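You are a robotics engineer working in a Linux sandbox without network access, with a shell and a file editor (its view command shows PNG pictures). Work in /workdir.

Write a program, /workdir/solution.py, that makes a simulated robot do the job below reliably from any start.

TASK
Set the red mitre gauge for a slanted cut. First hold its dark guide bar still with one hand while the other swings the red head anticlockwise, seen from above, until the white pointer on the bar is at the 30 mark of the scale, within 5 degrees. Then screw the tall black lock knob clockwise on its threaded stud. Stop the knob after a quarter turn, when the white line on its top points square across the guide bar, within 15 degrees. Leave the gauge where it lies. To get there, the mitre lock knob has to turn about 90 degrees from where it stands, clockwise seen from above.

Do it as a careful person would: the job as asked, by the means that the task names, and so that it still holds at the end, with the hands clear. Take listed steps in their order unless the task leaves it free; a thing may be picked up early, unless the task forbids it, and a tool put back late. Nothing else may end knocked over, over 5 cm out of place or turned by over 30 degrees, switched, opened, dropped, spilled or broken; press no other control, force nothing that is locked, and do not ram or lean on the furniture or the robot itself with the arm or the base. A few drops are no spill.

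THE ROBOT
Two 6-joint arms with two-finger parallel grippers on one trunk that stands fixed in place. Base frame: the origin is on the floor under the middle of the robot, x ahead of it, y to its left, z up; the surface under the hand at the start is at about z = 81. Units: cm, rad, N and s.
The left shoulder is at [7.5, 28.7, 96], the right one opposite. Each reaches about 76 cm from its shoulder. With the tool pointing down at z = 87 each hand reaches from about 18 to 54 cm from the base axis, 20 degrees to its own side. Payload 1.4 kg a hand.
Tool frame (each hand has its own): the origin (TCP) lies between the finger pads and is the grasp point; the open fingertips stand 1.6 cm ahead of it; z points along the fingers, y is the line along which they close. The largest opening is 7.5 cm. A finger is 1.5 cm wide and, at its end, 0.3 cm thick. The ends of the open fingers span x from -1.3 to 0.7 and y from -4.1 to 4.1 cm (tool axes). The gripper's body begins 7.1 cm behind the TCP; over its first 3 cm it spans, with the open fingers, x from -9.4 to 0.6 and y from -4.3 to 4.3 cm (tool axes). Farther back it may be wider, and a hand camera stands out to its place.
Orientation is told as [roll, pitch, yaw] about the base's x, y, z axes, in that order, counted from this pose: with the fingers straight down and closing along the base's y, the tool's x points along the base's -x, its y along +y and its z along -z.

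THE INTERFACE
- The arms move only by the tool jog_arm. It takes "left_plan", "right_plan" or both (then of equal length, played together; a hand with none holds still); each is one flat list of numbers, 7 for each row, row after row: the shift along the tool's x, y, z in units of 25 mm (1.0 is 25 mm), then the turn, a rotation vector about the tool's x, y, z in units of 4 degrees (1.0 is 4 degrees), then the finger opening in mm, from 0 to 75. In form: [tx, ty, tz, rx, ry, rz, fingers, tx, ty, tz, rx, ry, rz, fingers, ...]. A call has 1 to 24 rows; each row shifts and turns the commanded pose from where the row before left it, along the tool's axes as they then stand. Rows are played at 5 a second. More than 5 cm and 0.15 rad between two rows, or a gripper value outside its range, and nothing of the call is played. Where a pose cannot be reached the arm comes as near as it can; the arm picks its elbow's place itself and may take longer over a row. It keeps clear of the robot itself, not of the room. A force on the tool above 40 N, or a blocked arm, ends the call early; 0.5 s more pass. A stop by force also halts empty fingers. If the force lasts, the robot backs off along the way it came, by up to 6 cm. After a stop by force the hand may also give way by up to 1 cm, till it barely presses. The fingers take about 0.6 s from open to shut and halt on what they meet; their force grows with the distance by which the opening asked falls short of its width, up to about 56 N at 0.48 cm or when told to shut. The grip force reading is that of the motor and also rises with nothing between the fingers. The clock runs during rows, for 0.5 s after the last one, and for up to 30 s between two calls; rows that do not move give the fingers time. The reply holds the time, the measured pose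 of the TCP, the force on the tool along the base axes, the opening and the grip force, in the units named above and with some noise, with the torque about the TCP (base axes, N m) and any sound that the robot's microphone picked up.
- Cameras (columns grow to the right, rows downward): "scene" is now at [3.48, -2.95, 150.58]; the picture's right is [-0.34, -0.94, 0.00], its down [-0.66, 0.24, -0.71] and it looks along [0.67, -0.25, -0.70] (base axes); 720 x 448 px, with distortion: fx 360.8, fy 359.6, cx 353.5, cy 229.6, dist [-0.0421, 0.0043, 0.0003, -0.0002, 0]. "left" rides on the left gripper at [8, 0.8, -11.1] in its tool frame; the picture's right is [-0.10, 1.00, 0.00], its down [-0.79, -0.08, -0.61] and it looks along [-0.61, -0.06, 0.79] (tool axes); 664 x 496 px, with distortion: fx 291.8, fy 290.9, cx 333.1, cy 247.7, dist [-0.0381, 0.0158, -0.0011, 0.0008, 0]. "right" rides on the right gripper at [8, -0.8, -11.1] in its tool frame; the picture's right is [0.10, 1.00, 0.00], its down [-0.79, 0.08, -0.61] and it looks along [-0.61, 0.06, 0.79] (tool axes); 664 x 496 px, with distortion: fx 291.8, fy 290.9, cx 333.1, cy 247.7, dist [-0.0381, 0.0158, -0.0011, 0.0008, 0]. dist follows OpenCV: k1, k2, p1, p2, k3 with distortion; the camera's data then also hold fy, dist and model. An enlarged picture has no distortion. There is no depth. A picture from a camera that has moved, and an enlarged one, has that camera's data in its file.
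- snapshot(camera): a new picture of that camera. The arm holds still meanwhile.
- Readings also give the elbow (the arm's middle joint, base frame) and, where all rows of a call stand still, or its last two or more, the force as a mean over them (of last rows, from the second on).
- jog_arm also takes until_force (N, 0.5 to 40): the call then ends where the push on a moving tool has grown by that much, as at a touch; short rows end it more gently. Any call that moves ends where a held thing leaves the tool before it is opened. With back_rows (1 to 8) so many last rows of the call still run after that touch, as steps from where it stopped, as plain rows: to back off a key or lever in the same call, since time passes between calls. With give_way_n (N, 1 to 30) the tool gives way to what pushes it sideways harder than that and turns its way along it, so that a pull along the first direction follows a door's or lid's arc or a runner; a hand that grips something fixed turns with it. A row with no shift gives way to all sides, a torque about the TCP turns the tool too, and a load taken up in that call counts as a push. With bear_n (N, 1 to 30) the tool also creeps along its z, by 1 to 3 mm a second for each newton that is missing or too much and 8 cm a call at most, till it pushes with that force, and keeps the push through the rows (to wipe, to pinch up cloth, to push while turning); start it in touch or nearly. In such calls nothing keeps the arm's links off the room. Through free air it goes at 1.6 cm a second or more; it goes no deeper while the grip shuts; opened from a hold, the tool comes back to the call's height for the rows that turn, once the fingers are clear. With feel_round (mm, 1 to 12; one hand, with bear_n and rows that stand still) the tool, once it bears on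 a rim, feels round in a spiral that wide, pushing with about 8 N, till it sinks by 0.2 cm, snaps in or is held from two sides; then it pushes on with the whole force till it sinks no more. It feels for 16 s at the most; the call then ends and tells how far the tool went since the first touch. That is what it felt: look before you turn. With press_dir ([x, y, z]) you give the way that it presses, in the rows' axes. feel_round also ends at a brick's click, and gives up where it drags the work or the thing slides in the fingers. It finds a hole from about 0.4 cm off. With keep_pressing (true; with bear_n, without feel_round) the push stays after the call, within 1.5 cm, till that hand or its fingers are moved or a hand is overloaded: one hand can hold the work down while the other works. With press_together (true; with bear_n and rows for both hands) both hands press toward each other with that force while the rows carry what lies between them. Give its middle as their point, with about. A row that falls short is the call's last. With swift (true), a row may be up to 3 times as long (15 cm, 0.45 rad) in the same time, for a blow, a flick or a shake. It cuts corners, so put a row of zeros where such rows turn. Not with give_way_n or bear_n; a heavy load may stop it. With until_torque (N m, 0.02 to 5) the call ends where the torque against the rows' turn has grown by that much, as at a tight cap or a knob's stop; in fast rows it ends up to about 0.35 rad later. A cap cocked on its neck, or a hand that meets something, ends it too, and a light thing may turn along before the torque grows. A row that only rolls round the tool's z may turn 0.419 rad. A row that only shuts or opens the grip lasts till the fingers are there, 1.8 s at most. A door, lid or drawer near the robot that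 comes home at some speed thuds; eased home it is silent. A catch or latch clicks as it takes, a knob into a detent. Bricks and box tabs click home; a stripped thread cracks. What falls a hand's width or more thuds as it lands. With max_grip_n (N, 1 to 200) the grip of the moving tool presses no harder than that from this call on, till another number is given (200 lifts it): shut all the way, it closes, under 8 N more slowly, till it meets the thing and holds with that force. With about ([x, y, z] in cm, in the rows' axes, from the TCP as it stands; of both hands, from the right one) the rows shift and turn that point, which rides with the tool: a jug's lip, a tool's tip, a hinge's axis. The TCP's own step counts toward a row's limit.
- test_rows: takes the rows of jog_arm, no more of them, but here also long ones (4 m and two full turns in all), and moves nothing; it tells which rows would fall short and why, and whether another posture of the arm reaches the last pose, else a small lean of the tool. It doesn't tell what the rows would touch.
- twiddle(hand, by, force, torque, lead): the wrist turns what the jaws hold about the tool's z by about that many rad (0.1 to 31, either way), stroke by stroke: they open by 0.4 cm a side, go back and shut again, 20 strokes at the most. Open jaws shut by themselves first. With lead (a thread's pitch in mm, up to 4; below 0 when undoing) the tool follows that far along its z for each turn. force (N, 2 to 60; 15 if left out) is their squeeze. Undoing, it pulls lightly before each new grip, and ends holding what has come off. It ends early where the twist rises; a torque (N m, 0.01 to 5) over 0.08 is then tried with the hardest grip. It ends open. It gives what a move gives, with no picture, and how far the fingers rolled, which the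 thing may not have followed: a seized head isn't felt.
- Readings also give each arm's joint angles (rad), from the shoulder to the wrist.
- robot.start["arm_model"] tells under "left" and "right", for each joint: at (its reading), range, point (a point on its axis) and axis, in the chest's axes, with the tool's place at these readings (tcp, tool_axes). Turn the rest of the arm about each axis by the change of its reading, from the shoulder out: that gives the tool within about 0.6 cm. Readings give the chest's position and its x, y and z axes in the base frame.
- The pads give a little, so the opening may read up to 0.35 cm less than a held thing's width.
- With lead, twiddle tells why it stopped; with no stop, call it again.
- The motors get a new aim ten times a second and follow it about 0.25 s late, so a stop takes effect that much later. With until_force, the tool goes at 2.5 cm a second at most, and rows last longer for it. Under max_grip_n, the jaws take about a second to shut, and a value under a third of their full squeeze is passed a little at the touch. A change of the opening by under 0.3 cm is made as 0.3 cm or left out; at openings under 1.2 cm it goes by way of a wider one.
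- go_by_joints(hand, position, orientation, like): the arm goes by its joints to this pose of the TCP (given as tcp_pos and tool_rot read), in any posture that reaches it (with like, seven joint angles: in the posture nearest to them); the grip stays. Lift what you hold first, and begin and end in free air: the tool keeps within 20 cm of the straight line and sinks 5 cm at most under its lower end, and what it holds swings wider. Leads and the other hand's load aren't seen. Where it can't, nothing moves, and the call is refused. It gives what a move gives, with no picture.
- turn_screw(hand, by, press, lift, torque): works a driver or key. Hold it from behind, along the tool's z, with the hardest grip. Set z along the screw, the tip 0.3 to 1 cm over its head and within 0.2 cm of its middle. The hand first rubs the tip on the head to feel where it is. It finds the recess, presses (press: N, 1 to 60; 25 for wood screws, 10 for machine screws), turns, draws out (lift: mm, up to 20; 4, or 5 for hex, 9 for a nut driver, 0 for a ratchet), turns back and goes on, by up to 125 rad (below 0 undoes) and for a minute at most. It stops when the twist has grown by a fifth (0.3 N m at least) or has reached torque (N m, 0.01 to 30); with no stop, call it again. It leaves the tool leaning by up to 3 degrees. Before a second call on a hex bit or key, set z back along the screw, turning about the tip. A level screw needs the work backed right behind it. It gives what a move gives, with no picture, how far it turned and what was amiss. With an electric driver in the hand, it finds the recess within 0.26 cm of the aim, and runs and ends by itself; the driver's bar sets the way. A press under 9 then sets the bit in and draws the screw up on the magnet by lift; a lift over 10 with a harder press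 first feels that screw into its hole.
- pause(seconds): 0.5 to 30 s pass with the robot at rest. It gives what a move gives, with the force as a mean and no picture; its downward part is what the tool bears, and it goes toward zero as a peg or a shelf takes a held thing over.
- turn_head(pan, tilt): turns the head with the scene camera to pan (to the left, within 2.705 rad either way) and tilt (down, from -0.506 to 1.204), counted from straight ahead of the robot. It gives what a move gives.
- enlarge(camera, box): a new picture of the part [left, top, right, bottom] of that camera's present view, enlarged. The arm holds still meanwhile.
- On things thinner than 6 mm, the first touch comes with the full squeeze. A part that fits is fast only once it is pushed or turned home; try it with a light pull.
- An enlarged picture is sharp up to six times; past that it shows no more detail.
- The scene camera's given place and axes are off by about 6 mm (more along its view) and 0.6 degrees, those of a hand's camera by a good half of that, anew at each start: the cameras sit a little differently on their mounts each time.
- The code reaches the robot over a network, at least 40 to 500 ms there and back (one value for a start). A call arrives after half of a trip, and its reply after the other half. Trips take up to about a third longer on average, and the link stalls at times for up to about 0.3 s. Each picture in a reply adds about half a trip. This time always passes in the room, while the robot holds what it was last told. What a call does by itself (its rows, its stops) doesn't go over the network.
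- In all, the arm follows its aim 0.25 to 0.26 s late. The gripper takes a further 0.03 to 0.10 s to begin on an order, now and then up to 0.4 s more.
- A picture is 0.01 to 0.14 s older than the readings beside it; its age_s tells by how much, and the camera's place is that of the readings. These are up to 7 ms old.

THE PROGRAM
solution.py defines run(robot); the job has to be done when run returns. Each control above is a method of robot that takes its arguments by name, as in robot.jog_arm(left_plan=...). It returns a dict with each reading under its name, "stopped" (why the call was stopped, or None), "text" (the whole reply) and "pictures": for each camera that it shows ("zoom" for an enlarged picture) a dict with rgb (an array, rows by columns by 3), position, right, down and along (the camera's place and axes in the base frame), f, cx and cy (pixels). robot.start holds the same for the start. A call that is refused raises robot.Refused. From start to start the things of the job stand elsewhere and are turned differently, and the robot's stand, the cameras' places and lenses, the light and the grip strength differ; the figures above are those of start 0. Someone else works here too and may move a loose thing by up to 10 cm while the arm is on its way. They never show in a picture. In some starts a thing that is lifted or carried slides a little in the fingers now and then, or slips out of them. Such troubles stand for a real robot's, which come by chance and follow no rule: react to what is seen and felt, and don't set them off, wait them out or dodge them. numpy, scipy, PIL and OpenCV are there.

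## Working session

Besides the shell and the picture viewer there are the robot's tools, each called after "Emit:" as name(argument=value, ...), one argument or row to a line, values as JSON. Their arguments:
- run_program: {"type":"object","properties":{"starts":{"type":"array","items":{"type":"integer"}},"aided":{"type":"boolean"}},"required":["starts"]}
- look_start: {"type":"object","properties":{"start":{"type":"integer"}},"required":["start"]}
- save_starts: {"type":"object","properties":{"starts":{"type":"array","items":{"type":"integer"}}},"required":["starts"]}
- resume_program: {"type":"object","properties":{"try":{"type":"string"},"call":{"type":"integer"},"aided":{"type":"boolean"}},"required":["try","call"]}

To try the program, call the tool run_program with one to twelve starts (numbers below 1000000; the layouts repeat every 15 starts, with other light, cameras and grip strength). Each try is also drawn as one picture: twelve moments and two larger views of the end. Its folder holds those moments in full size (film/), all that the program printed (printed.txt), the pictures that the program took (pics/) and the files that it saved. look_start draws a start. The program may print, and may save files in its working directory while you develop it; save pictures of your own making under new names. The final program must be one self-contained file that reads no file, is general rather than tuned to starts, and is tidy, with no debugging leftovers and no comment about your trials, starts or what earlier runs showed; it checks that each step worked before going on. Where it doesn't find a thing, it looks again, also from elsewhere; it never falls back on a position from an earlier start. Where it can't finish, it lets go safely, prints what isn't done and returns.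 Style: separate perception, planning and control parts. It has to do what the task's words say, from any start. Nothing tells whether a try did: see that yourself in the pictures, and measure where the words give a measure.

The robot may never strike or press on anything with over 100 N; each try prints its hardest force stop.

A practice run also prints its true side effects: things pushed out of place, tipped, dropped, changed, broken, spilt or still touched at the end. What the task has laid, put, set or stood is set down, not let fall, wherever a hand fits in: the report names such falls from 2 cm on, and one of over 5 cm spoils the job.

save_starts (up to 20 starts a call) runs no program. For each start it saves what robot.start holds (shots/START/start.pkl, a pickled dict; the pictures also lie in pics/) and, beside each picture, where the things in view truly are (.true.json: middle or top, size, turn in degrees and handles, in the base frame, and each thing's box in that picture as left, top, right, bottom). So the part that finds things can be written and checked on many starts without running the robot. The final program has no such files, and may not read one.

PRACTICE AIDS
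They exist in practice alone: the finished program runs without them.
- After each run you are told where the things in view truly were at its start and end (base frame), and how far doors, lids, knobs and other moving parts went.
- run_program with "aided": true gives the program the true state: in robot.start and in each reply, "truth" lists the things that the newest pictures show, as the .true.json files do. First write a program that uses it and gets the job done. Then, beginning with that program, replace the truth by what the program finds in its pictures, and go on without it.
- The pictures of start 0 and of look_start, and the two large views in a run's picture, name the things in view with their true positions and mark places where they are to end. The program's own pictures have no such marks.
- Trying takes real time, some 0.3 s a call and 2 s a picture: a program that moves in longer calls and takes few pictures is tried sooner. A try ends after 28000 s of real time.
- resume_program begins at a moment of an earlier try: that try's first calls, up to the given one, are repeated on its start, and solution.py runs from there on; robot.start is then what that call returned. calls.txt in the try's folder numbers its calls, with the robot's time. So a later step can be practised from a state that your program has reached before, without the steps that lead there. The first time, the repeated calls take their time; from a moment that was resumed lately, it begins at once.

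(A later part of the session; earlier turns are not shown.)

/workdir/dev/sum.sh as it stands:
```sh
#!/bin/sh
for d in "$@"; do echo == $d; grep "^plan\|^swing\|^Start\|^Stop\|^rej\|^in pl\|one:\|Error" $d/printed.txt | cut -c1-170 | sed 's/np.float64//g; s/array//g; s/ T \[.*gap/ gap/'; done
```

```bash
cd /workdir && cat src/b_perception.py
```

```text
# ======================================================================================
# Perception
# ======================================================================================

def camera_pose(picture):
    axes = np.array([picture["right"], picture["down"], picture["along"]], float).T
    return pose_of(Rotation.from_matrix(axes).as_matrix(), picture["position"])


class View:
    """A picture with its camera, and the part of it that the robot may hide."""

    def __init__(self, picture, camera=None):
        camera = camera_pose(picture) if camera is None else camera
        self.centre, self.axes = camera[:3, 3], camera[:3, :3].T
        self.focal = np.array([picture["f"], picture.get("fy", picture["f"])], float)
        self.middle = np.array([picture["cx"], picture["cy"]], float)
        self.lens = np.array(picture.get("dist", np.zeros(5)), float)
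        rgb = cv2.GaussianBlur(np.asarray(picture["rgb"], np.float32), (0, 0), 0.8)
        red, green, blue = cv2.split(rgb)
        self.light = np.log(rgb.mean(2) + 12)
        self.redness = (red - green - 0.5 * np.maximum(green - blue, 0)) / (red + green + 20)
        self.blueness = (blue - red) / (blue + red + 20)
        self.size = np.array(self.light.shape[::-1])
        self.hidden = np.zeros(self.light.shape, np.uint8)

    def depth(self, points):
        return (points - self.centre) @ self.axes[2]

    def project(self, points):
        local = (points - self.centre) @ self.axes.T
        flat = local[..., :2] / np.maximum(local[..., 2:], 0.5)
        x, y = flat[..., 0], flat[..., 1]
        square = np.minimum(x * x + y * y, 3.0)
        k1, k2, p1, p2, k3 = self.lens
        radial = 1 + square * (k1 + square * (k2 + square * k3))
        bent = np.stack([x * radial + 2 * p1 * x * y + p2 * (square + 2 * x * x),
                         y * radial + 2 * p2 * x * y + p1 * (square + 2 * y * y)], -1)
        return bent * self.focal + self.middle

    def on_level(self, pixel, height):
        """The point at a height that a pixel shows, leaving out the lens's slight distortion."""
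        ray = np.r_[(np.asarray(pixel) - self.middle) / self.focal, 1.0] @ self.axes
        return self.centre + ray * (height - self.centre[2]) / min(ray[2], -1e-3)

    def hide(self, spheres, margin):
        around = Rotation.create_group("I").apply([0.3, 0.5, 0.81])
        for *centre, radius in spheres:
            surface = centre + (radius + margin) * around
            surface = surface[self.depth(surface) > 1.0]
            if len(surface) > 2:
                corners = np.clip(self.project(surface), -5000, 5000).astype(np.int32)
                cv2.fillConvexPoly(self.hidden, cv2.convexHull(corners), 1)

    def shows(self, pixels):
        inside = ((pixels >= 2) & (pixels < self.size - 2)).all(-1)
        return inside & (self.read(self.hidden, pixels, cv2.INTER_NEAREST) == 0)

    @staticmethod
    def read(image, pixels, how=cv2.INTER_LINEAR):
        grid = np.asarray(pixels, np.float32)
        rows = grid.reshape(-1, grid.shape[-2], 2)
        values = cv2.remap(image, rows, None, how, borderMode=cv2.BORDER_REPLICATE)
        return values.reshape(grid.shape[:-1])


def first_hit(gauge, eye, targets):
    """Along the rays from the eye (0) through the targets (1): where each meets the gauge,
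    and in what colour. The fence's knobs are modelled only roughly and give the colour -1."""
    reach, colour = np.full(len(targets), np.inf), np.full(len(targets), BENCH)
    for solid in SOLIDS + FENCE_KNOBS:
        to_local = np.linalg.inv(gauge.frame(solid.part))
        origin = place(to_local, eye)
        rate = (place(to_local, targets) - origin) @ solid.normals.T
        rate[np.abs(rate) < 1e-9] = 1e-9
        crossing = (solid.offsets - solid.normals @ origin) / rate
        entries = np.where(rate < 0, crossing, -np.inf)
        entry, leave = entries.max(1), np.where(rate > 0, crossing, np.inf).min(1)
        hit = (entry < leave) & (entry > 0) & (entry < reach)
        reach[hit] = entry[hit]
        colour[hit] = -1 if solid in FENCE_KNOBS else solid.colours[entries.argmax(1)[hit]]
    return reach, colour


class Outline:
    """Points along the gauge's edges and white lines, each in the frame of its part."""
    SPACING = 0.4

    def __init__(self):
        pieces = [(solid.part, a, b, False) for solid in SOLIDS for a, b in solid.edges()]
        pieces += [(part, a, b, True) for part, a, b in WHITE_LINES]
        rows = []
        for part, a, b, is_line in pieces:
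            count = 4 if is_line else max(1, round(np.linalg.norm(b - a) / self.SPACING))
            rows += [(part, a + (b - a) * (k + 0.5) / count, unit(b - a), is_line)
                     for k in range(count)]
        self.parts, self.points, self.directions, self.is_line = map(np.array, zip(*rows))

    def placed(self, gauge, chosen, along=0.0):
        local = self.points[chosen] + along * self.directions[chosen]
        points = np.empty_like(local)
        for part in ("bar", "head", "knob"):
            on_part = self.parts[chosen] == part
            points[on_part] = place(gauge.frame(part), local[on_part])
        return points


OUTLINE = Outline()
BRIGHTNESS_RANK = np.array([1, 1, 2, 1, 0])


def visible_edges(view, gauge):
    """The outline's points that should show: their numbers, pixels, normals in the picture,
    the colours behind and ahead of them along the normal, and the pixels per cm there."""
    every = np.arange(len(OUTLINE.points))
    points = OUTLINE.placed(gauge, every)
    tangent = OUTLINE.placed(gauge, every, 0.1) - points
    sight = points - view.centre
    across = unit(np.cross(tangent, sight))
    pixels = view.project(points)
    along = unit(view.project(points + tangent) - pixels)
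    normals = np.c_[-along[:, 1], along[:, 0]]
    across *= np.sign(((view.project(points + 0.1 * across) - pixels) * normals).sum(1))[:, None]
    reach_behind, behind = first_hit(gauge, view.centre, points - 0.1 * across)
    reach_ahead, ahead = first_hit(gauge, view.centre, points + 0.1 * across)
    covered = (1 - np.minimum(reach_behind, reach_ahead)) * np.linalg.norm(sight, axis=1) > 0.4
    good = (~covered & view.shows(pixels) & (view.depth(points) > 3) & (behind >= 0) & (ahead >= 0)
            & (OUTLINE.is_line | (behind != ahead)))
    behind[OUTLINE.is_line] = ahead[OUTLINE.is_line] = WHITE
    scale = view.focal[0] / view.depth(points)
    return every[good], pixels[good], normals[good], behind[good], ahead[good], scale[good]


def match_edges(view, pixels, normals, behind, ahead, scale, radius):
    """Search along each normal for the expected edge: its offset in pixels and its strength."""
    span = np.maximum(radius * scale, 3.0)
    offsets = span[:, None] * np.linspace(-1, 1, 25)
    centres = pixels[:, None] + offsets[..., None] * normals[:, None]
    is_line = behind == WHITE
    half = np.where(is_line, np.maximum(0.16 * scale, 2.0), np.maximum(span / 9, 1.3))
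    step = (half[:, None] * normals)[:, None]
    side = (0.13 * scale[:, None] * np.c_[normals[:, 1], -normals[:, 0]])[:, None]

    def smooth(image, at):
        return sum(view.read(image, at + k * side) for k in (-1, 0, 1)) / 3

    def rise(image):
        return smooth(image, centres + step) - smooth(image, centres - step)

    lighter = rise(view.light)
    response = np.zeros_like(offsets)
    red = (behind == RED) | (ahead == RED)
    rank = np.sign(BRIGHTNESS_RANK[np.minimum(ahead, BLACK)]
                   - BRIGHTNESS_RANK[np.minimum(behind, BLACK)])
    response[red] = (rise(view.redness) * np.where(ahead == RED, 1, -1)[:, None] / 0.12)[red]
    plain = ~red & (rank != 0)
    response[plain] = (lighter * rank[:, None] / 0.35)[plain]
    faint = ~red & (rank == 0)
    bluer = rise(view.blueness) * np.where(ahead == BAR, 1, -1)[:, None]
    response[faint] = (bluer / 0.09 + np.abs(lighter) / 0.7)[faint]
    ridge = view.read(view.light, centres) - np.maximum(view.read(view.light, centres + step),
                                                        view.read(view.light, centres - step))
    response[is_line] = ridge[is_line] / 0.15
    response *= view.shows(centres)
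    best = (response * np.exp(-0.7 * (offsets / span[:, None]) ** 2)).argmax(1).clip(1, 23)
    rows = np.arange(len(best))
    before, peak, after = (response[rows, best + k] for k in (-1, 0, 1))
    fraction = 0.5 * (before - after) / np.minimum(before - 2 * peak + after, -1e-6)
    return offsets[rows, best] + fraction.clip(-1, 1) * span / 12, peak


@dataclass(frozen=True)
class Fit:
    """A gauge fitted to a picture."""
    gauge: Gauge
    matched: int            # edge points that lie where the model has them
    share: float            # their share of those that should show
    on_bar: int             # those of them that are on the bar
    covariance: np.ndarray  # of the shift, the turn and the swing


def refine(view, gauge, centre, spread, radii=(1.2, 0.9, 0.6, 0.4, 0.3, 0.2, 0.15), first=None):
    """Fit the gauge's edges to the picture. The unknowns are a shift, a turn about centre and
    the swing; spread tells how far each may lie from the given gauge."""
    def varied(change):
        motion = shifted(about(centre, from_rotvec(change[3:6])), change[:3])
        return replace(gauge.moved(motion), swing=gauge.swing + change[6])

    change = np.zeros(7) if first is None else np.array(first, float)
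    prior = np.diag(1 / np.asarray(spread, float) ** 2)
    for radius in radii:
        chosen, pixels, normals, behind, ahead, scale = visible_edges(view, varied(change))
        if len(chosen) < 15:
            return None
        offset, strength = match_edges(view, pixels, normals, behind, ahead, scale, radius)
        slope = np.stack([((view.project(OUTLINE.placed(varied(change + 1e-4 * step), chosen))
                            - pixels) * normals).sum(1) / 1e-4 for step in np.eye(7)], 1)
        trust = np.clip(strength - 0.2, 0, 1) / (0.06 * scale + 0.8) ** 2 / 2
        update = np.zeros(7)
        for tolerance in (0.6, 0.4, 0.3, 0.25, 0.25):
            miss = offset - slope @ update
            weight = trust / (1 + (miss / np.maximum(tolerance * radius * scale, 0.7)) ** 2) ** 2
            information = slope.T @ (weight[:, None] * slope) + prior
            update = np.linalg.solve(information, slope.T @ (weight * offset) - prior @ change)
        change = change + update
    found = (np.abs(offset - slope @ update) < np.maximum(0.08 * scale, 1.3)) & (strength > 0.35)
    return Fit(varied(change), int(found.sum()), found.mean(),
               int((found & (OUTLINE.parts[chosen] == "bar")).sum()), np.linalg.inv(information))


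def surface_points():
    """Spots on the head that are red, that are bright, and that lie just off the red."""
    def level(outline, height):
        return np.c_[outline, np.full(len(outline), height)]

    def row(x, first, last, count):
        return np.c_[np.full(count, x), np.linspace(first, last, count)]

    red = np.vstack([level(arc(8.2, 100, 260, 22), DISC_TOP), level(arc(6.8, 105, 255, 14), DISC_TOP),
                     level(row(0.0, -8.3, 8.3, 22), UPRIGHT_TOP)])
    bright = level(row(1.7, -18, 16, 40), FENCE_TOP)
    off = np.vstack([level(arc(10.2, 95, 265, 22), 1.3), level(row(1.9, -9, 9, 12), FENCE_TOP),
                     level(row(-0.2, 10, 12, 4), UPRIGHT_TOP), level(row(-0.2, -12, -10, 4), UPRIGHT_TOP)])
    return red, bright, off


def rough_head(view, pivot, reach, yaws):
    """Try the head at places round a pivot and at these yaws: the best score, pivot and yaw."""
    red, bright, off = surface_points()
    is_red = np.clip((view.redness - 0.1) / 0.08, 0, 1) * 2 - 1
    is_bright = np.clip((view.light - np.median(view.light) - 0.15) / 0.45, 0, 1) * (is_red < 0) * 2 - 1
    steps = np.arange(-reach, reach + 0.01, 0.6)
    pivots = pivot + np.array([(x, y, 0) for x in steps for y in steps])
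    best = (-np.inf, pivot, 0.0)
    for yaw in yaws:
        score = 0
        for spots, image, worth in ((red, is_red, 0.5), (bright, is_bright, 0.25), (off, -is_red, 0.25)):
            pixels = view.project(pivots[:, None] + spots @ turn(UP, yaw).T)
            score = score + worth * (view.read(image.astype(np.float32), pixels) * view.shows(pixels)).mean(1)
        if score.max() > best[0]:
            best = (score.max(), pivots[score.argmax()], yaw)
    return best


def search_heads(view):
    """Places and yaws of red things that look like the head, the likeliest first."""
    mask = cv2.morphologyEx((view.redness > 0.15).astype(np.uint8), cv2.MORPH_CLOSE, np.ones((5, 5)))
    _, _, stats, middles = cv2.connectedComponentsWithStats(mask)
    found = []
    for k in 1 + np.argsort(-stats[1:, cv2.CC_STAT_AREA])[:10]:
        spot = view.on_level(middles[k], BENCH_Z + 2.5)
        area = stats[k, cv2.CC_STAT_AREA] * (view.depth(spot) / view.focal[0]) ** 2
        if area > 12 and np.hypot(*spot[:2]) < 110:
            found.append(rough_head(view, np.r_[spot[:2], BENCH_Z], 7.2, np.arange(0, 360, 6) * DEG))
    return sorted((head for head in found if head[0] > 0.35), key=lambda head: -head[0])


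def read_knob(view, gauge):
    """The knob's turn from the white line on its top, or None where that doesn't show."""
    top = place(gauge.pose, KNOB_AT + KNOB_TOP * UP)
    rim = top + np.c_[arc(1.3, 0, 315, 8), np.zeros(8)]
    if not view.shows(view.project(rim)).all():
        return None
    turns = np.arange(-180, 180, 2) * DEG
    outward = np.c_[-np.cos(turns), np.sin(turns), 0 * turns] @ gauge.pose[:3, :3].T
    sideways = np.cross(outward, UP)
    stations = np.linspace(0.15, 1.05, 9)
    lines = top + outward[:, None] * stations[:, None]
    shifts = np.array(list(product(np.linspace(-0.3, 0.3, 11), np.linspace(-0.3, 0.3, 11), [0])))
    middle, left, right = (view.read(view.light, view.project(shifts[:, None, None] + lines + k * sideways[:, None]))
                           for k in (0, 0.28, -0.28))
    contrast = middle - np.maximum(left, right)
    score = 0.6 * contrast.mean(2) + 0.4 * contrast.min(2) - 0.5 * (shifts ** 2).sum(1, keepdims=True)
    shift, best = np.unravel_index(score.argmax(), score.shape)
    others = np.abs(wrap(turns - turns[best])) > 45 * DEG
    if score.max() < 0.15 or score[:, others].max() > 0.7 * score.max():
        return None
    across = np.linspace(-0.3, 0.3, 21)
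    band = shifts[shift] + lines[best][:, None] + across[:, None] * sideways[best]
    profiles = np.exp(view.read(view.light, view.project(band)))
    weights = np.maximum(profiles - profiles.mean(1, keepdims=True), 1e-6)
    return turns[best] + np.polyfit(stations, weights @ across / weights.sum(1), 1)[0]


def best_fit(fits, least_share):
    fit = max(filter(None, fits), key=lambda fit: fit.matched, default=None)
    if fit and fit.share <= least_share: LOG('rejected', fit.matched, fit.share)
    return fit if fit and fit.share > least_share else None


def read_gauge(view, pivot, heading):
    """The whole gauge from a close view of the head camera and the head's rough place, or None."""
    fit = best_fit([refine(view, Gauge(pose_of(turn(UP, heading - swing), pivot), swing), pivot,
                           [5, 5, 0.8, 0.01, 0.01, 0.3, 0.3]) for swing in np.arange(0, 46, 5) * DEG], 0.6)
    screw = read_knob(view, fit.gauge) if fit and fit.on_bar > 50 else None
    LOG('survey', fit and (fit.gauge.pivot, np.degrees([fit.gauge.yaw, fit.gauge.swing]), fit.matched, fit.on_bar, round(fit.share, 2)), screw and np.degrees(screw))
    if screw is None:
        return None
    return Gauge(pose_of(turn(UP, fit.gauge.yaw), fit.gauge.pivot), fit.gauge.swing, screw)


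def locate(view, gauge, centre, roughly):
    """Fit a gauge of known swing whose place is known roughly or well. None if it isn't there."""
    if not roughly:
        spread = [0.5, 0.5, 0.5, 0.02, 0.02, 0.03, 0.01]
        return best_fit([refine(view, gauge, centre, spread, (0.6, 0.4, 0.3, 0.2, 0.15))], 0.55)
    heading = gauge.yaw + gauge.swing
    _, pivot, yaw = rough_head(view, gauge.pivot, 3.6, heading + np.arange(-8, 9, 2) * DEG)
    shift = pivot + turn(UP, yaw - heading) @ (centre - gauge.pivot) - centre
    return best_fit([refine(view, gauge, centre, [2, 2, 2, 0.08, 0.08, 0.1, 0.01], first=first)
                     for first in (None, np.r_[shift, 0, 0, yaw - heading, 0])], 0.55)


def read_swing(view, gauge, centre):
    """Fit a gauge whose place is known well and its swing roughly. None if the view tells little."""
    fit = best_fit([refine(view, replace(gauge, swing=gauge.swing + more), centre,
                           [0.5, 0.5, 0.3, 0.01, 0.01, 0.025, 0.2]) for more in np.array([-10, -5, 0, 5]) * DEG], 0.6)
    return fit if fit and fit.matched > 50 and fit.covariance[6, 6] < (1.5 * DEG) ** 2 else None


# The edges of a fully open finger that its camera sees, in the tool frame.
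FINGER_EDGES = [((0.88, 3.75, 1.3), (0.52, 4.57, -1.16), 14), ((0.52, 4.57, -1.16), (0.59, 5.42, -3.41), 14),
                ((0.59, 5.42, -3.41), (0.65, 6.0, -4.98), 6), ((-0.29, 3.67, 1.48), (-4.51, 3.93, -3.02), 24),
                ((0.79, 3.91, -0.87), (0.87, 4.1, -5.52), 10), ((0.87, 4.1, -5.52), (-1.54, 4.16, -5.47), 8)]


def true_mount(pictures, mount):
    """A hand camera's pose in the tool frame, corrected by where the open fingers show."""
    points = np.vstack([np.linspace(a, b, 2 * n + 1)[1::2] for a, b, n in FINGER_EDGES])
    ahead = points + np.vstack([[0.01 * np.subtract(b, a)] * n for a, b, n in FINGER_EDGES])
    points, ahead = (np.vstack([side, side * [1, -1, 1]]) for side in (points, ahead))
    views = [View(picture, mount) for picture in pictures]
    along = unit(views[0].project(ahead) - views[0].project(points))
    normal = 1.2 * np.c_[-along[:, 1], along[:, 0]]

    def rise(image, pixels):
        return sum(View.read(image, pixels + normal + k * along)
                   - View.read(image, pixels - normal + k * along) for k in (-2, 0, 2)) / 3

    shift = np.zeros(3)
    for half, count in ((1.2, 17), (0.2, 11)):
        shifts = shift + np.array(list(product(np.linspace(-half, half, count), repeat=3)))
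        pixels = views[0].project(points - shifts[:, None])
        edge = np.array([np.hypot(rise(view.light, pixels) / 0.12, rise(view.blueness, pixels) / 0.035)
                         for view in views])
        shift = shifts[((edge / (1 + edge)).mean((0, 2)) - 0.02 * (shifts ** 2).sum(1)).argmax()]
    return shifted(mount, shift)




def find_clutter(view, gauge):
    """Points that fill the other things on the bench. Each thing is taken as tall as the picture
    allows: as far up as that shows nothing of the bare bench."""
    spots = np.array([(x, y, gauge.pivot[2]) for x in range(28, 92, 2) for y in range(-70, 71, 2)], float)
    columns = spots[:, None] + np.arange(14)[:, None] * UP
    pixels = view.project(columns)
    light, redness, blueness = (cv2.medianBlur(image, 5) - np.median(view.read(image, pixels[:, 0]))
                                for image in (view.light, view.redness, view.blueness))
    unlike = (light > 0.5) | (light < -0.7) | (np.abs(redness) > 0.045) | (np.abs(blueness) > 0.09)
    covered = cv2.morphologyEx(unlike.astype(np.uint8), cv2.MORPH_OPEN, np.ones((3, 3)))
    covered = cv2.morphologyEx(covered, cv2.MORPH_CLOSE, np.ones((7, 7))) | view.hidden
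    for solid in SOLIDS:
        corners = place(gauge.frame(solid.part), [end for edge in solid.edges() for end in edge])
        hull = cv2.convexHull(view.project(corners).astype(np.int32))
        cv2.fillConvexPoly(covered, hull, 0)
        cv2.polylines(covered, [hull], True, 0, 9)
    filled = view.read(covered, pixels, cv2.INTER_NEAREST).cumprod(1) > 0
    return columns[:, 1:][filled[:, 1:]]
```

```bash
cd /workdir && ls runs/011_start6 runs/011_start6/film; head -c 9000 runs/011_start6/printed.txt | sed 's/np.float64//g; s/array//g'
```

```text
runs/011_start6:
calls.txt
dumps.pkl
film
film.png
pics
printed.txt
solution.py

runs/011_start6/film:
00_0s.png
01_47s.png
02_91s.png
03_144s.png
04_236s.png
05_320s.png
06_447s.png
07_602s.png
08_695s.png
09_780s.png
10_872s.png
11_948s.png
survey (([41.04, 15.14, 81.45]), ([-88.31,  -0.03]), 441, 175, (0.88)) -0.07997203459918265
plan head [30.   -0.08] r at[14.8 -0.   1.6] yaw180 p0.60 l0.00 sl0.00 c0.36 | l at[-1.9 -8.4  4.9] yaw60 p0.30 l-0.20 sl0.00 c1.03 room 4.7
look right [0.48 1.32 1.15] [ 1.77 -3.96  0.92] 405 0.85 [0.1  0.07 0.06]
look right [-0.34 -0.02  0.01] [-0.02  0.01 -0.01] 316 0.91 [0.05 0.05 0.1 ]
look right [ 0.01 -0.04  0.11] [ 0.11 -0.01  0.11] 235 0.89 [0.04 0.05 0.09]
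arrived r at [14.69 -0.05  3.92] lag [0.13 0.22 0.28] [-0.2 -0.8 -0.1] F [-3.5, -1.4, -0.1] T [-0.02, -0.04, -0.01] gap 4.59 0.0 []
down 0.4 height 0.67 r at [14.73 -0.09  2.27] lag [0.12 0.2  0.53] [-0.2 -0.6 -0. ] F [2.0, 1.1, 2.3] T [-0.1, 0.04, 0.0] gap 4.59 0.1 []
down 0.8 height 0.30 r at [14.78 -0.05  1.9 ] lag [0.15 0.15 0.56] [-0.2 -0.6 -0.1] F [0.5, 0.8, 1.6] T [-0.08, 0.05, 0.0] gap 4.59 0.1 []
down 1.2 height 0.26 r at [14.74 -0.06  1.86] lag [0.15 0.19 0.92] [-0.3 -0.7 -0.1] F [0.6, -0.8, 3.2] T [-0.08, -0.15, -0.06] gap 4.59 0.0 []
shut r at [14.73  0.07  1.86] lag [0.28 0.2  0.61] [-0.1 -0.9 -0.1] F [1.2, 0.0, 1.4] T [-0.29, 0.03, 0.01] gap 1.85 59.4 []
look left [ 0.61  1.29 -0.16] [1.62 3.32 0.77] 394 0.81 [0.08 0.16 0.07]
look left [ 0.16  0.02 -0.12] [-0.    0.26 -0.18] 377 0.79 [0.06 0.11 0.05]
look left [ 0.07 -0.01  0.06] [ 0.05 -0.    0.04] 313 0.76 [0.06 0.09 0.04]
arrived l at [-3.36 -7.99  5.27] lag [0.36 0.09 0.39] [ 0.1 -0.4  0.2] F [0.0, 0.3, 1.8] T [0.04, 0.03, 0.03] gap 0.0 45.0 []
pushed l at [ 0.2  -8.48  4.76] lag [ 0.08  0.17 -0.15] [ 0.3  0.4 -0.1] F [3.0, 0.7, 0.8] T [0.05, 0.09, -0.05] gap 0.0 45.5 []
       r at [14.73  0.07  1.86] lag [0.28 0.2  0.61] [ 0.  -0.9 -0.1] F [0.6, 0.7, 2.3] T [-0.24, -0.04, -0.06] gap 1.85 58.9 []
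swing 12.1 [(([10.92,  0.45]), 208, (0.73)), (([12.05,  0.71]), 190, (0.84))]
pushed l at [ 2.26 -8.5   4.74] lag [-0.33  0.33 -0.18] [ 0.5  0.5 -0.1] F [-4.7, 3.9, -0.3] T [-0.07, -0.05, -0.12] gap 0.0 44.9 []
       r at [14.73  0.07  1.86] lag [0.28 0.2  0.61] [ 0.  -0.9 -0.1] F [1.6, 1.4, 2.7] T [-0.3, -0.12, -0.13] gap 1.85 58.9 []
swing 27.3 [(([23.2 ,  0.46]), 208, (0.78)), (([24.46,  0.66]), 182, (0.84))]
pushed l at [ 2.42 -8.53  4.75] lag [-0.6   0.83 -0.2 ] [1.2 1.3 0. ] F [-4.1, 5.0, 0.5] T [-0.08, -0.07, -0.05] gap 0.0 45.3 []
       r at [14.73  0.07  1.86] lag [0.28 0.2  0.61] [ 0.  -0.9 -0.1] F [0.7, 0.3, 1.6] T [-0.14, 0.02, -0.06] gap 1.85 59.1 []
swing 32.0 [(([23.21,  0.47]), 210, (0.8)), (([24.46,  0.65]), 184, (0.84))]
pushed l at [ 2.61 -8.53  4.71] lag [-0.9   1.27 -0.27] [2.4 1.8 0. ] F [-4.5, 5.6, 2.6] T [-0.08, -0.09, -0.05] gap 0.0 44.4 []
       r at [14.73  0.07  1.86] lag [0.28 0.2  0.61] [ 0.  -0.9 -0.1] F [0.6, 0.3, 2.9] T [-0.07, -0.12, -0.03] gap 1.85 59.0 []
swing 36.8 [(([23.38,  0.48]), 218, (0.81)), (([24.52,  0.65]), 185, (0.85))]
pushed l at [ 2.8  -8.48  4.7 ] lag [-1.2   1.68 -0.31] [3.3 2.4 0.1] F [-5.0, 6.0, 3.6] T [-0.01, -0.09, -0.01] gap 0.0 45.5 []
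       r at [14.75  0.08  1.85] lag [0.29 0.18 0.6 ] [ 0.  -0.9 -0.1] F [0.2, 0.1, 2.9] T [-0.05, -0.17, -0.01] gap 1.85 58.7 []
swing 41.4 [(([23.54,  0.5 ]), 211, (0.79)), (([24.64,  0.65]), 185, (0.85))]
Starting the step again: the head does not follow the push.
survey (([41.08, 15.08, 81.42]), ([-88.48,  23.74]), 507, 169, (0.9)) -0.2638374319160458
plan head [30.   -0.26] r at[14.6 -0.   1.6] yaw180 p0.45 l0.00 sl0.00 c0.20 | l at[-1.6 -7.9  4.9] yaw120 p0.15 l-0.40 sl0.00 c0.42 room 5.2
look right [ 0.11  0.21 -0.42] [ 0.13 -0.06 -0.26] 383 0.84 [0.09 0.09 0.12]
look right [-0.12 -0.05  0.18] [ 0.24 -0.01  0.18] 328 0.87 [0.05 0.05 0.09]
look right [ 0.05 -0.11  0.03] [-0.05 -0.14 -0.01] 266 0.87 [0.05 0.05 0.11]
arrived r at [14.64  0.1   4.31] lag [0.21 0.03 0.69] [-0.  -0.9 -0.1] F [0.2, -0.2, 0.6] T [-0.08, 0.0, -0.02] gap 4.54 0.0 []
down 0.4 height 0.80 r at [14.51  0.2   2.44] lag [0.33 0.18 0.71] [-0.  -1.  -0.1] F [-0.3, -1.0, 2.9] T [-0.06, 0.05, 0.0] gap 4.54 0.0 []
down 0.8 height 0.33 r at [14.47  0.15  1.98] lag [0.28 0.22 0.65] [-0.  -0.9 -0. ] F [0.5, -0.1, 2.4] T [-0.1, 0.07, 0.03] gap 4.54 0.1 []
down 1.2 height 0.17 r at [14.54  0.17  1.81] lag [0.3  0.15 0.88] [-0.  -1.  -0.1] F [-1.6, -0.5, 3.9] T [-0.02, -0.16, -0.01] gap 4.54 0.0 []
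down 1.6 height 0.15 r at [14.6   0.21  1.79] lag [0.35 0.11 1.26] [-0.  -1.  -0.2] F [-2.6, -2.5, 5.4] T [-0.02, -0.19, -0.08] gap 4.54 0.1 []
shut r at [14.5   0.27  1.81] lag [0.41 0.2  0.97] [ 0.3 -1.1 -0. ] F [-0.2, 0.1, 3.7] T [-0.13, 0.05, 0.09] gap 1.85 59.4 []
look left [-0.19 -0.09 -0.59] [ 0.84 -0.44 -0.02] 395 0.94 [0.08 0.14 0.15]
look left [ 0.03 -0.09  0.04] [ 0.2  -0.1  -0.15] 382 0.95 [0.06 0.09 0.11]
look left [0.08 0.08 0.04] [0.11 0.06 0.12] 299 0.96 [0.06 0.09 0.09]
arrived l at [ 0.48 -8.31  5.17] lag [ 0.09 -0.05  0.31] [ 0.3 -0.4 -0. ] F [0.5, -0.2, 1.8] T [0.05, 0.01, -0.02] gap 0.0 45.1 []
pushed l at [ 0.81 -8.04  4.73] lag [-0.07  0.2  -0.13] [ 0.1  0.1 -0. ] F [-1.6, 1.1, -1.4] T [0.05, -0.06, -0.01] gap 0.0 45.2 []
       r at [14.49  0.27  1.81] lag [0.41 0.21 0.97] [ 0.3 -1.1 -0. ] F [-0.9, -0.5, 3.8] T [-0.01, -0.14, 0.13] gap 1.85 59.2 []
swing 23.7 [(([23.12,  0.95]), 156, (0.83)), (([23.69,  1.2 ]), 148, (0.92))]
pushed l at [ 1.64 -7.94  4.84] lag [-0.11  0.11 -0.02] [ 0.  -0.1 -0.2] F [-2.0, 2.1, -0.9] T [-0.05, -0.03, -0.07] gap 0.0 45.3 []
       r at [14.49  0.27  1.81] lag [0.41 0.21 0.97] [ 0.3 -1.1 -0. ] F [-1.1, -0.5, 3.7] T [-0.11, -0.1, 0.11] gap 1.85 58.7 []
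swing 23.7 [(([23.63,  0.82]), 222, (0.95)), (([23.89,  1.26]), 147, (0.91))]
pushed l at [ 2.09 -7.86  4.66] lag [-0.21  0.35 -0.21] [ 0.5  0.1 -0. ] F [-4.3, 6.3, -0.6] T [-0.05, 0.0, -0.1] gap 0.0 45.6 []
       r at [14.5   0.27  1.81] lag [0.41 0.2  0.97] [ 0.4 -1.1 -0. ] F [0.7, -0.1, 4.6] T [-0.16, 0.01, 0.03] gap 1.85 59.2 []
swing 26.2 [(([23.53,  0.77]), 260, (0.94)), (([23.91,  1.2 ]), 148, (0.91))]
pushed l at [ 2.25 -7.91  4.3 ] lag [-0.5   0.86 -0.62] [1.8 1.3 0.3] F [-4.3, 6.7, 0.5] T [0.1, -0.03, -0.09] gap 0.0 45.5 []
       r at [14.5   0.27  1.81] lag [0.41 0.2  0.97] [ 0.4 -1.1 -0. ] F [-0.6, -0.9, 3.8] T [-0.06, -0.07, 0.14] gap 1.85 59.3 []
swing 31.4 [(([23.56,  0.75]), 264, (0.9)), (([23.84,  1.22]), 147, (0.91))]
pushed l at [ 2.4  -7.94  4.09] lag [-0.84  1.36 -0.86] [3.  1.9 0. ] F [-1.8, 4.1, 1.4] T [0.01, -0.02, -0.08] gap 0.0 45.5 []
       r at [14.5   0.27  1.81] lag [0.41 0.2  0.97] [ 0.4 -1.1 -0. ] F [-0.8, -0.9, 4.6] T [-0.06, -0.13, 0.06] gap 1.85 59.1 []
swing 36.6 [(([24.21,  0.75]), 271, (0.93)), (([23.9 ,  1.22]), 148, (0.91))]
pushed l at [ 2.48 -7.9   4.04] lag [-1.16  1.85 -0.94] [3.8 2.8 0.2] F [-4.0, 7.1, 1.6] T [-0.05, -0.1, -0.08] gap 0.0 45.6 []
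       r at [14.52  0.27  1.81] lag [0.41 0.18 0.97] [ 0.3 -1.1 -0. ] F [-1.8, -1.8, 3.5] T [0.12, -0.3, 0.07] gap 1.85 58.7 []
swing 41.5 [(([24.43,  0.86]), 194, (0.9)), (([24.26,  1.21]), 145, (0.9))]
Starting the step again: the head does not follow the push.
survey (([41.3 , 15.05, 81.41]), ([-88.1 ,  23.52]), 508, 169, (0.9)) -0.3013536229992627
plan head [30.  -0.3] r at[14.5 -0.   1.7] yaw180 p0.30 l0.00 sl0.00 c0.11 | l at[-1.8 -7.8  4.9] yaw140 p-0.30 l-0.40 sl0.00 c0.66 room 5.5
look right [ 0.02  0.3  -0.35] [-0.12 -0.02 -0.25] 395 0.89 [0.08 0.1  0.14]
look right [-0.08 -0.1   0.22] [0.14 0.21 0.22] 330 0.86 [0.05 0.06 0.08]
look right [0.04 0.   0.07] [-0.13 -0.09  0.18] 263 0.89 [0.04 0.05 0.1 ]
arrived r at [14.49  0.    4.18] lag [0.17 0.27 0.59] [ 0.1 -0.9 -0. ] F [0.8, 0.8, 0.2] T [-0.02, 0.04, -0.03] gap 4.54 0.0 []
down 0.4 height 0.69 r at [14.53 -0.01  2.35] lag [0.18 0.25 0.65] [ 0.2 -1.  -0.1] F [-0.8, -0.2, 1.7] T [-0.05, 0.0, 0.01] gap 4.54 0.1 []
down 0.8 height 0.37 r at [14.59 -0.08  2.03] lag [0.12 0.2  0.72] [ 0.2 -1.  -0.1] F [-0.7, 0.5, 1.9] T [-0.1, 0.04, 0.0] gap 4.54 0.1 []
down 1.2 height 0.16 r at [14.57 -0.07  1.82] lag [0.13 0.22 0.91] [ 0.2 -0.9 -0. ] F [1.3, 1.3, 3.5] T [-0.01, -0.06, -0.03] gap 4.54 0.1 []
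down 1.6 height 0.15 r at [14.57 -0.06  1.81] lag [0.15 0.22 1.3 ] [ 0.2 -1.  -0.1] F [2.7, 2.5, 4.7] T [0.05, -0.19, 0.04] gap 4.54 0.1 []
shut r at [14.55 -0.    1.82] lag [0.21 0.24 1.01] [ 0.5 -0.9 -0.2] F [0.7, 0.7, 4.1] T [-0.15, 0.03, -0.03] gap 1.88 59.0 []
look left [ 0.12 -0.22  0.33] [-0.76  0.06  0.32] 342 0.85 [0.08 0.23 0.12]
look left [-0.03  0.2  -0.11] [0.26 0.08 0.09] 273 0.97 [0.07 0.16 0.15]
look left [ 0.   -0.02  0.02] [ 0.01  0.09 -0.05] 261 0.94 [0.07 0.13 0.14]
arrived l at [ 0.26 -8.38  5.26] lag [ 0.11 -0.1   0.39] [-0.  -0.1  0.1] F [-0.1, -0.3, 2.8] T [0.02, 0.04, -0.02] gap 0.0 45.2 []
pushed l at [ 0.7  -7.82  5.05] la
```

View /workdir/runs/011_start6/film.png

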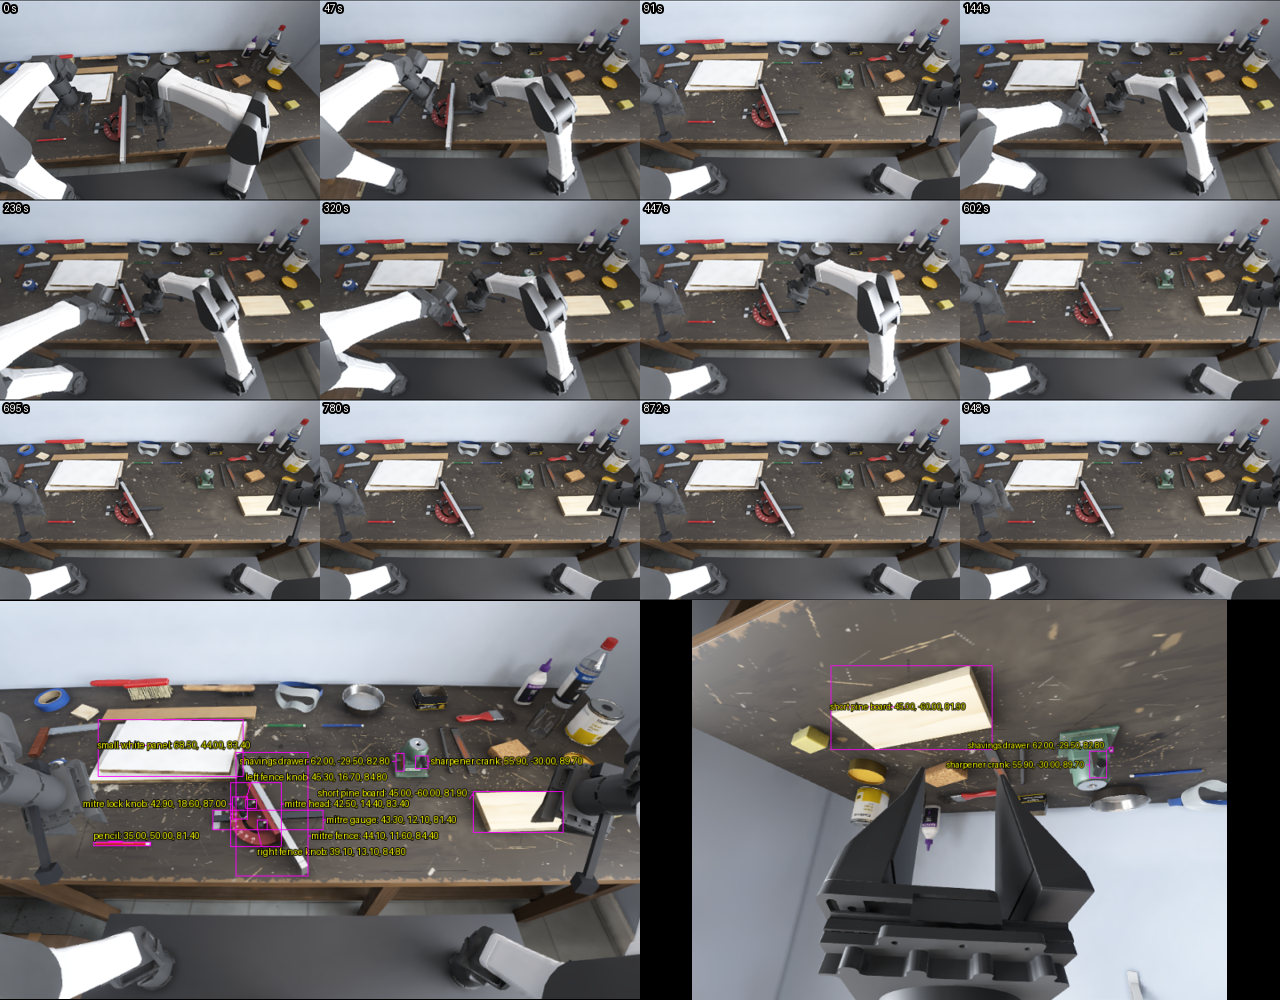

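```bash
cd /workdir && ls runs/011_start6/pics | head -40; ls shots/6 shots/6/pics 2>/dev/null; cat shots/6/pics/*scene*.true.json | head -c 3000
```

```text
000_left.json
000_left.png
000_right.json
000_right.png
000_scene.json
000_scene.png
002_left.json
002_left.png
005_right.json
005_right.png
007_scene.json
007_scene.png
008_zoom.json
008_zoom.png
012_right.json
012_right.png
014_right.json
014_right.png
017_right.json
017_right.png
031_left.json
031_left.png
033_left.json
033_left.png
035_left.json
035_left.png
039_left.json
039_left.png
040_right.json
040_right.png
043_left.json
043_left.png
044_right.json
044_right.png
046_left.json
046_left.png
047_right.json
047_right.png
049_left.json
049_left.png
shots/6:
pics
start.pkl

shots/6/pics:
000_left.json
000_left.png
000_left.true.json
000_right.json
000_right.png
000_right.true.json
000_scene.json
000_scene.png
000_scene.true.json
{"time_s": 0.0, "things": [{"name": "mitre gauge", "centre": [40.4, 13.6, 81.4], "size": [30.0, 6.0, 0.9], "yaw": -88.0, "tilt": 0, "foot_top_z": [81.0, 81.9], "box": [212, 272, 331, 300]}, {"name": "mitre head", "centre": [40.4, 16.2, 83.4], "handles": [[47.4, 14.7, 85.4]], "moves": "turns", "axis": [0.0, 0.0, 1.0], "pivot": [40.4, 14.6, 82.0], "now": 0.0, "shut_open": [0.0, 45.0], "box": [233, 238, 274, 317]}, {"name": "mitre lock knob", "centre": [40.3, 20.1, 87.0], "handles": [[40.3, 20.1, 88.5]], "moves": "turns", "axis": [0.0, 0.0, -1.0], "pivot": [40.3, 20.1, 86.0], "now": 0.0, "shut_open": [0.0, 120.0], "box": [234, 260, 253, 285]}, {"name": "right fence knob", "centre": [36.7, 16.6, 84.8], "handles": [[36.7, 16.8, 84.8]], "moves": "turns", "axis": [0.03, -1.0, 0.0], "pivot": [36.8, 15.5, 84.8], "now": 120.0, "shut_open": [0.0, 120.0], "box": [255, 284, 266, 295]}, {"name": "left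 fence knob", "centre": [43.9, 16.8, 84.8], "handles": [[43.9, 17.0, 84.8]], "moves": "turns", "axis": [0.03, -1.0, 0.0], "pivot": [44.0, 15.7, 84.8], "now": 120.0, "shut_open": [0.0, 120.0], "box": [257, 257, 268, 267]}, {"name": "mitre fence", "centre": [40.5, 12.9, 84.4], "handles": [[25.5, 12.5, 85.6]], "moves": "slides", "axis": [1.0, 0.03, 0.0], "now": 0.0, "shut_open": [0.0, 5.0], "box": [268, 201, 287, 369]}, {"name": "pencil", "centre": [35.0, 50.0, 81.4], "size": [15.0, 0.8, 0.7], "yaw": -90.0, "tilt": 0, "foot_top_z": [81.0, 81.7], "box": [81, 309, 149, 318]}, {"name": "sharpener crank", "centre": [55.9, -30.0, 89.7], "handles": [[54.8, -30.0, 90.8]], "moves": "turns", "axis": [1.0, 0.0, 0.0], "pivot": [58.0, -30.0, 87.0], "now": 0.0, "shut_open": [0.0, 360.0]}, {"name": "small white panel", "centre": [68.5, 44.0, 83.4], "size": [40.0, 22.0, 1.6], "yaw": -92.0, "tilt": 0, "foot_top_z": [82.6, 84.2], "box": [85, 164, 251, 231]}, {"name": "large white panel", "centre": [68.0, 45.0, 81.8], "size": [45.0, 25.0, 1.6], "yaw": -89.0, "tilt": 0, "foot_top_z": [81.0, 82.6], "box": [72, 164, 256, 246]}]}
```

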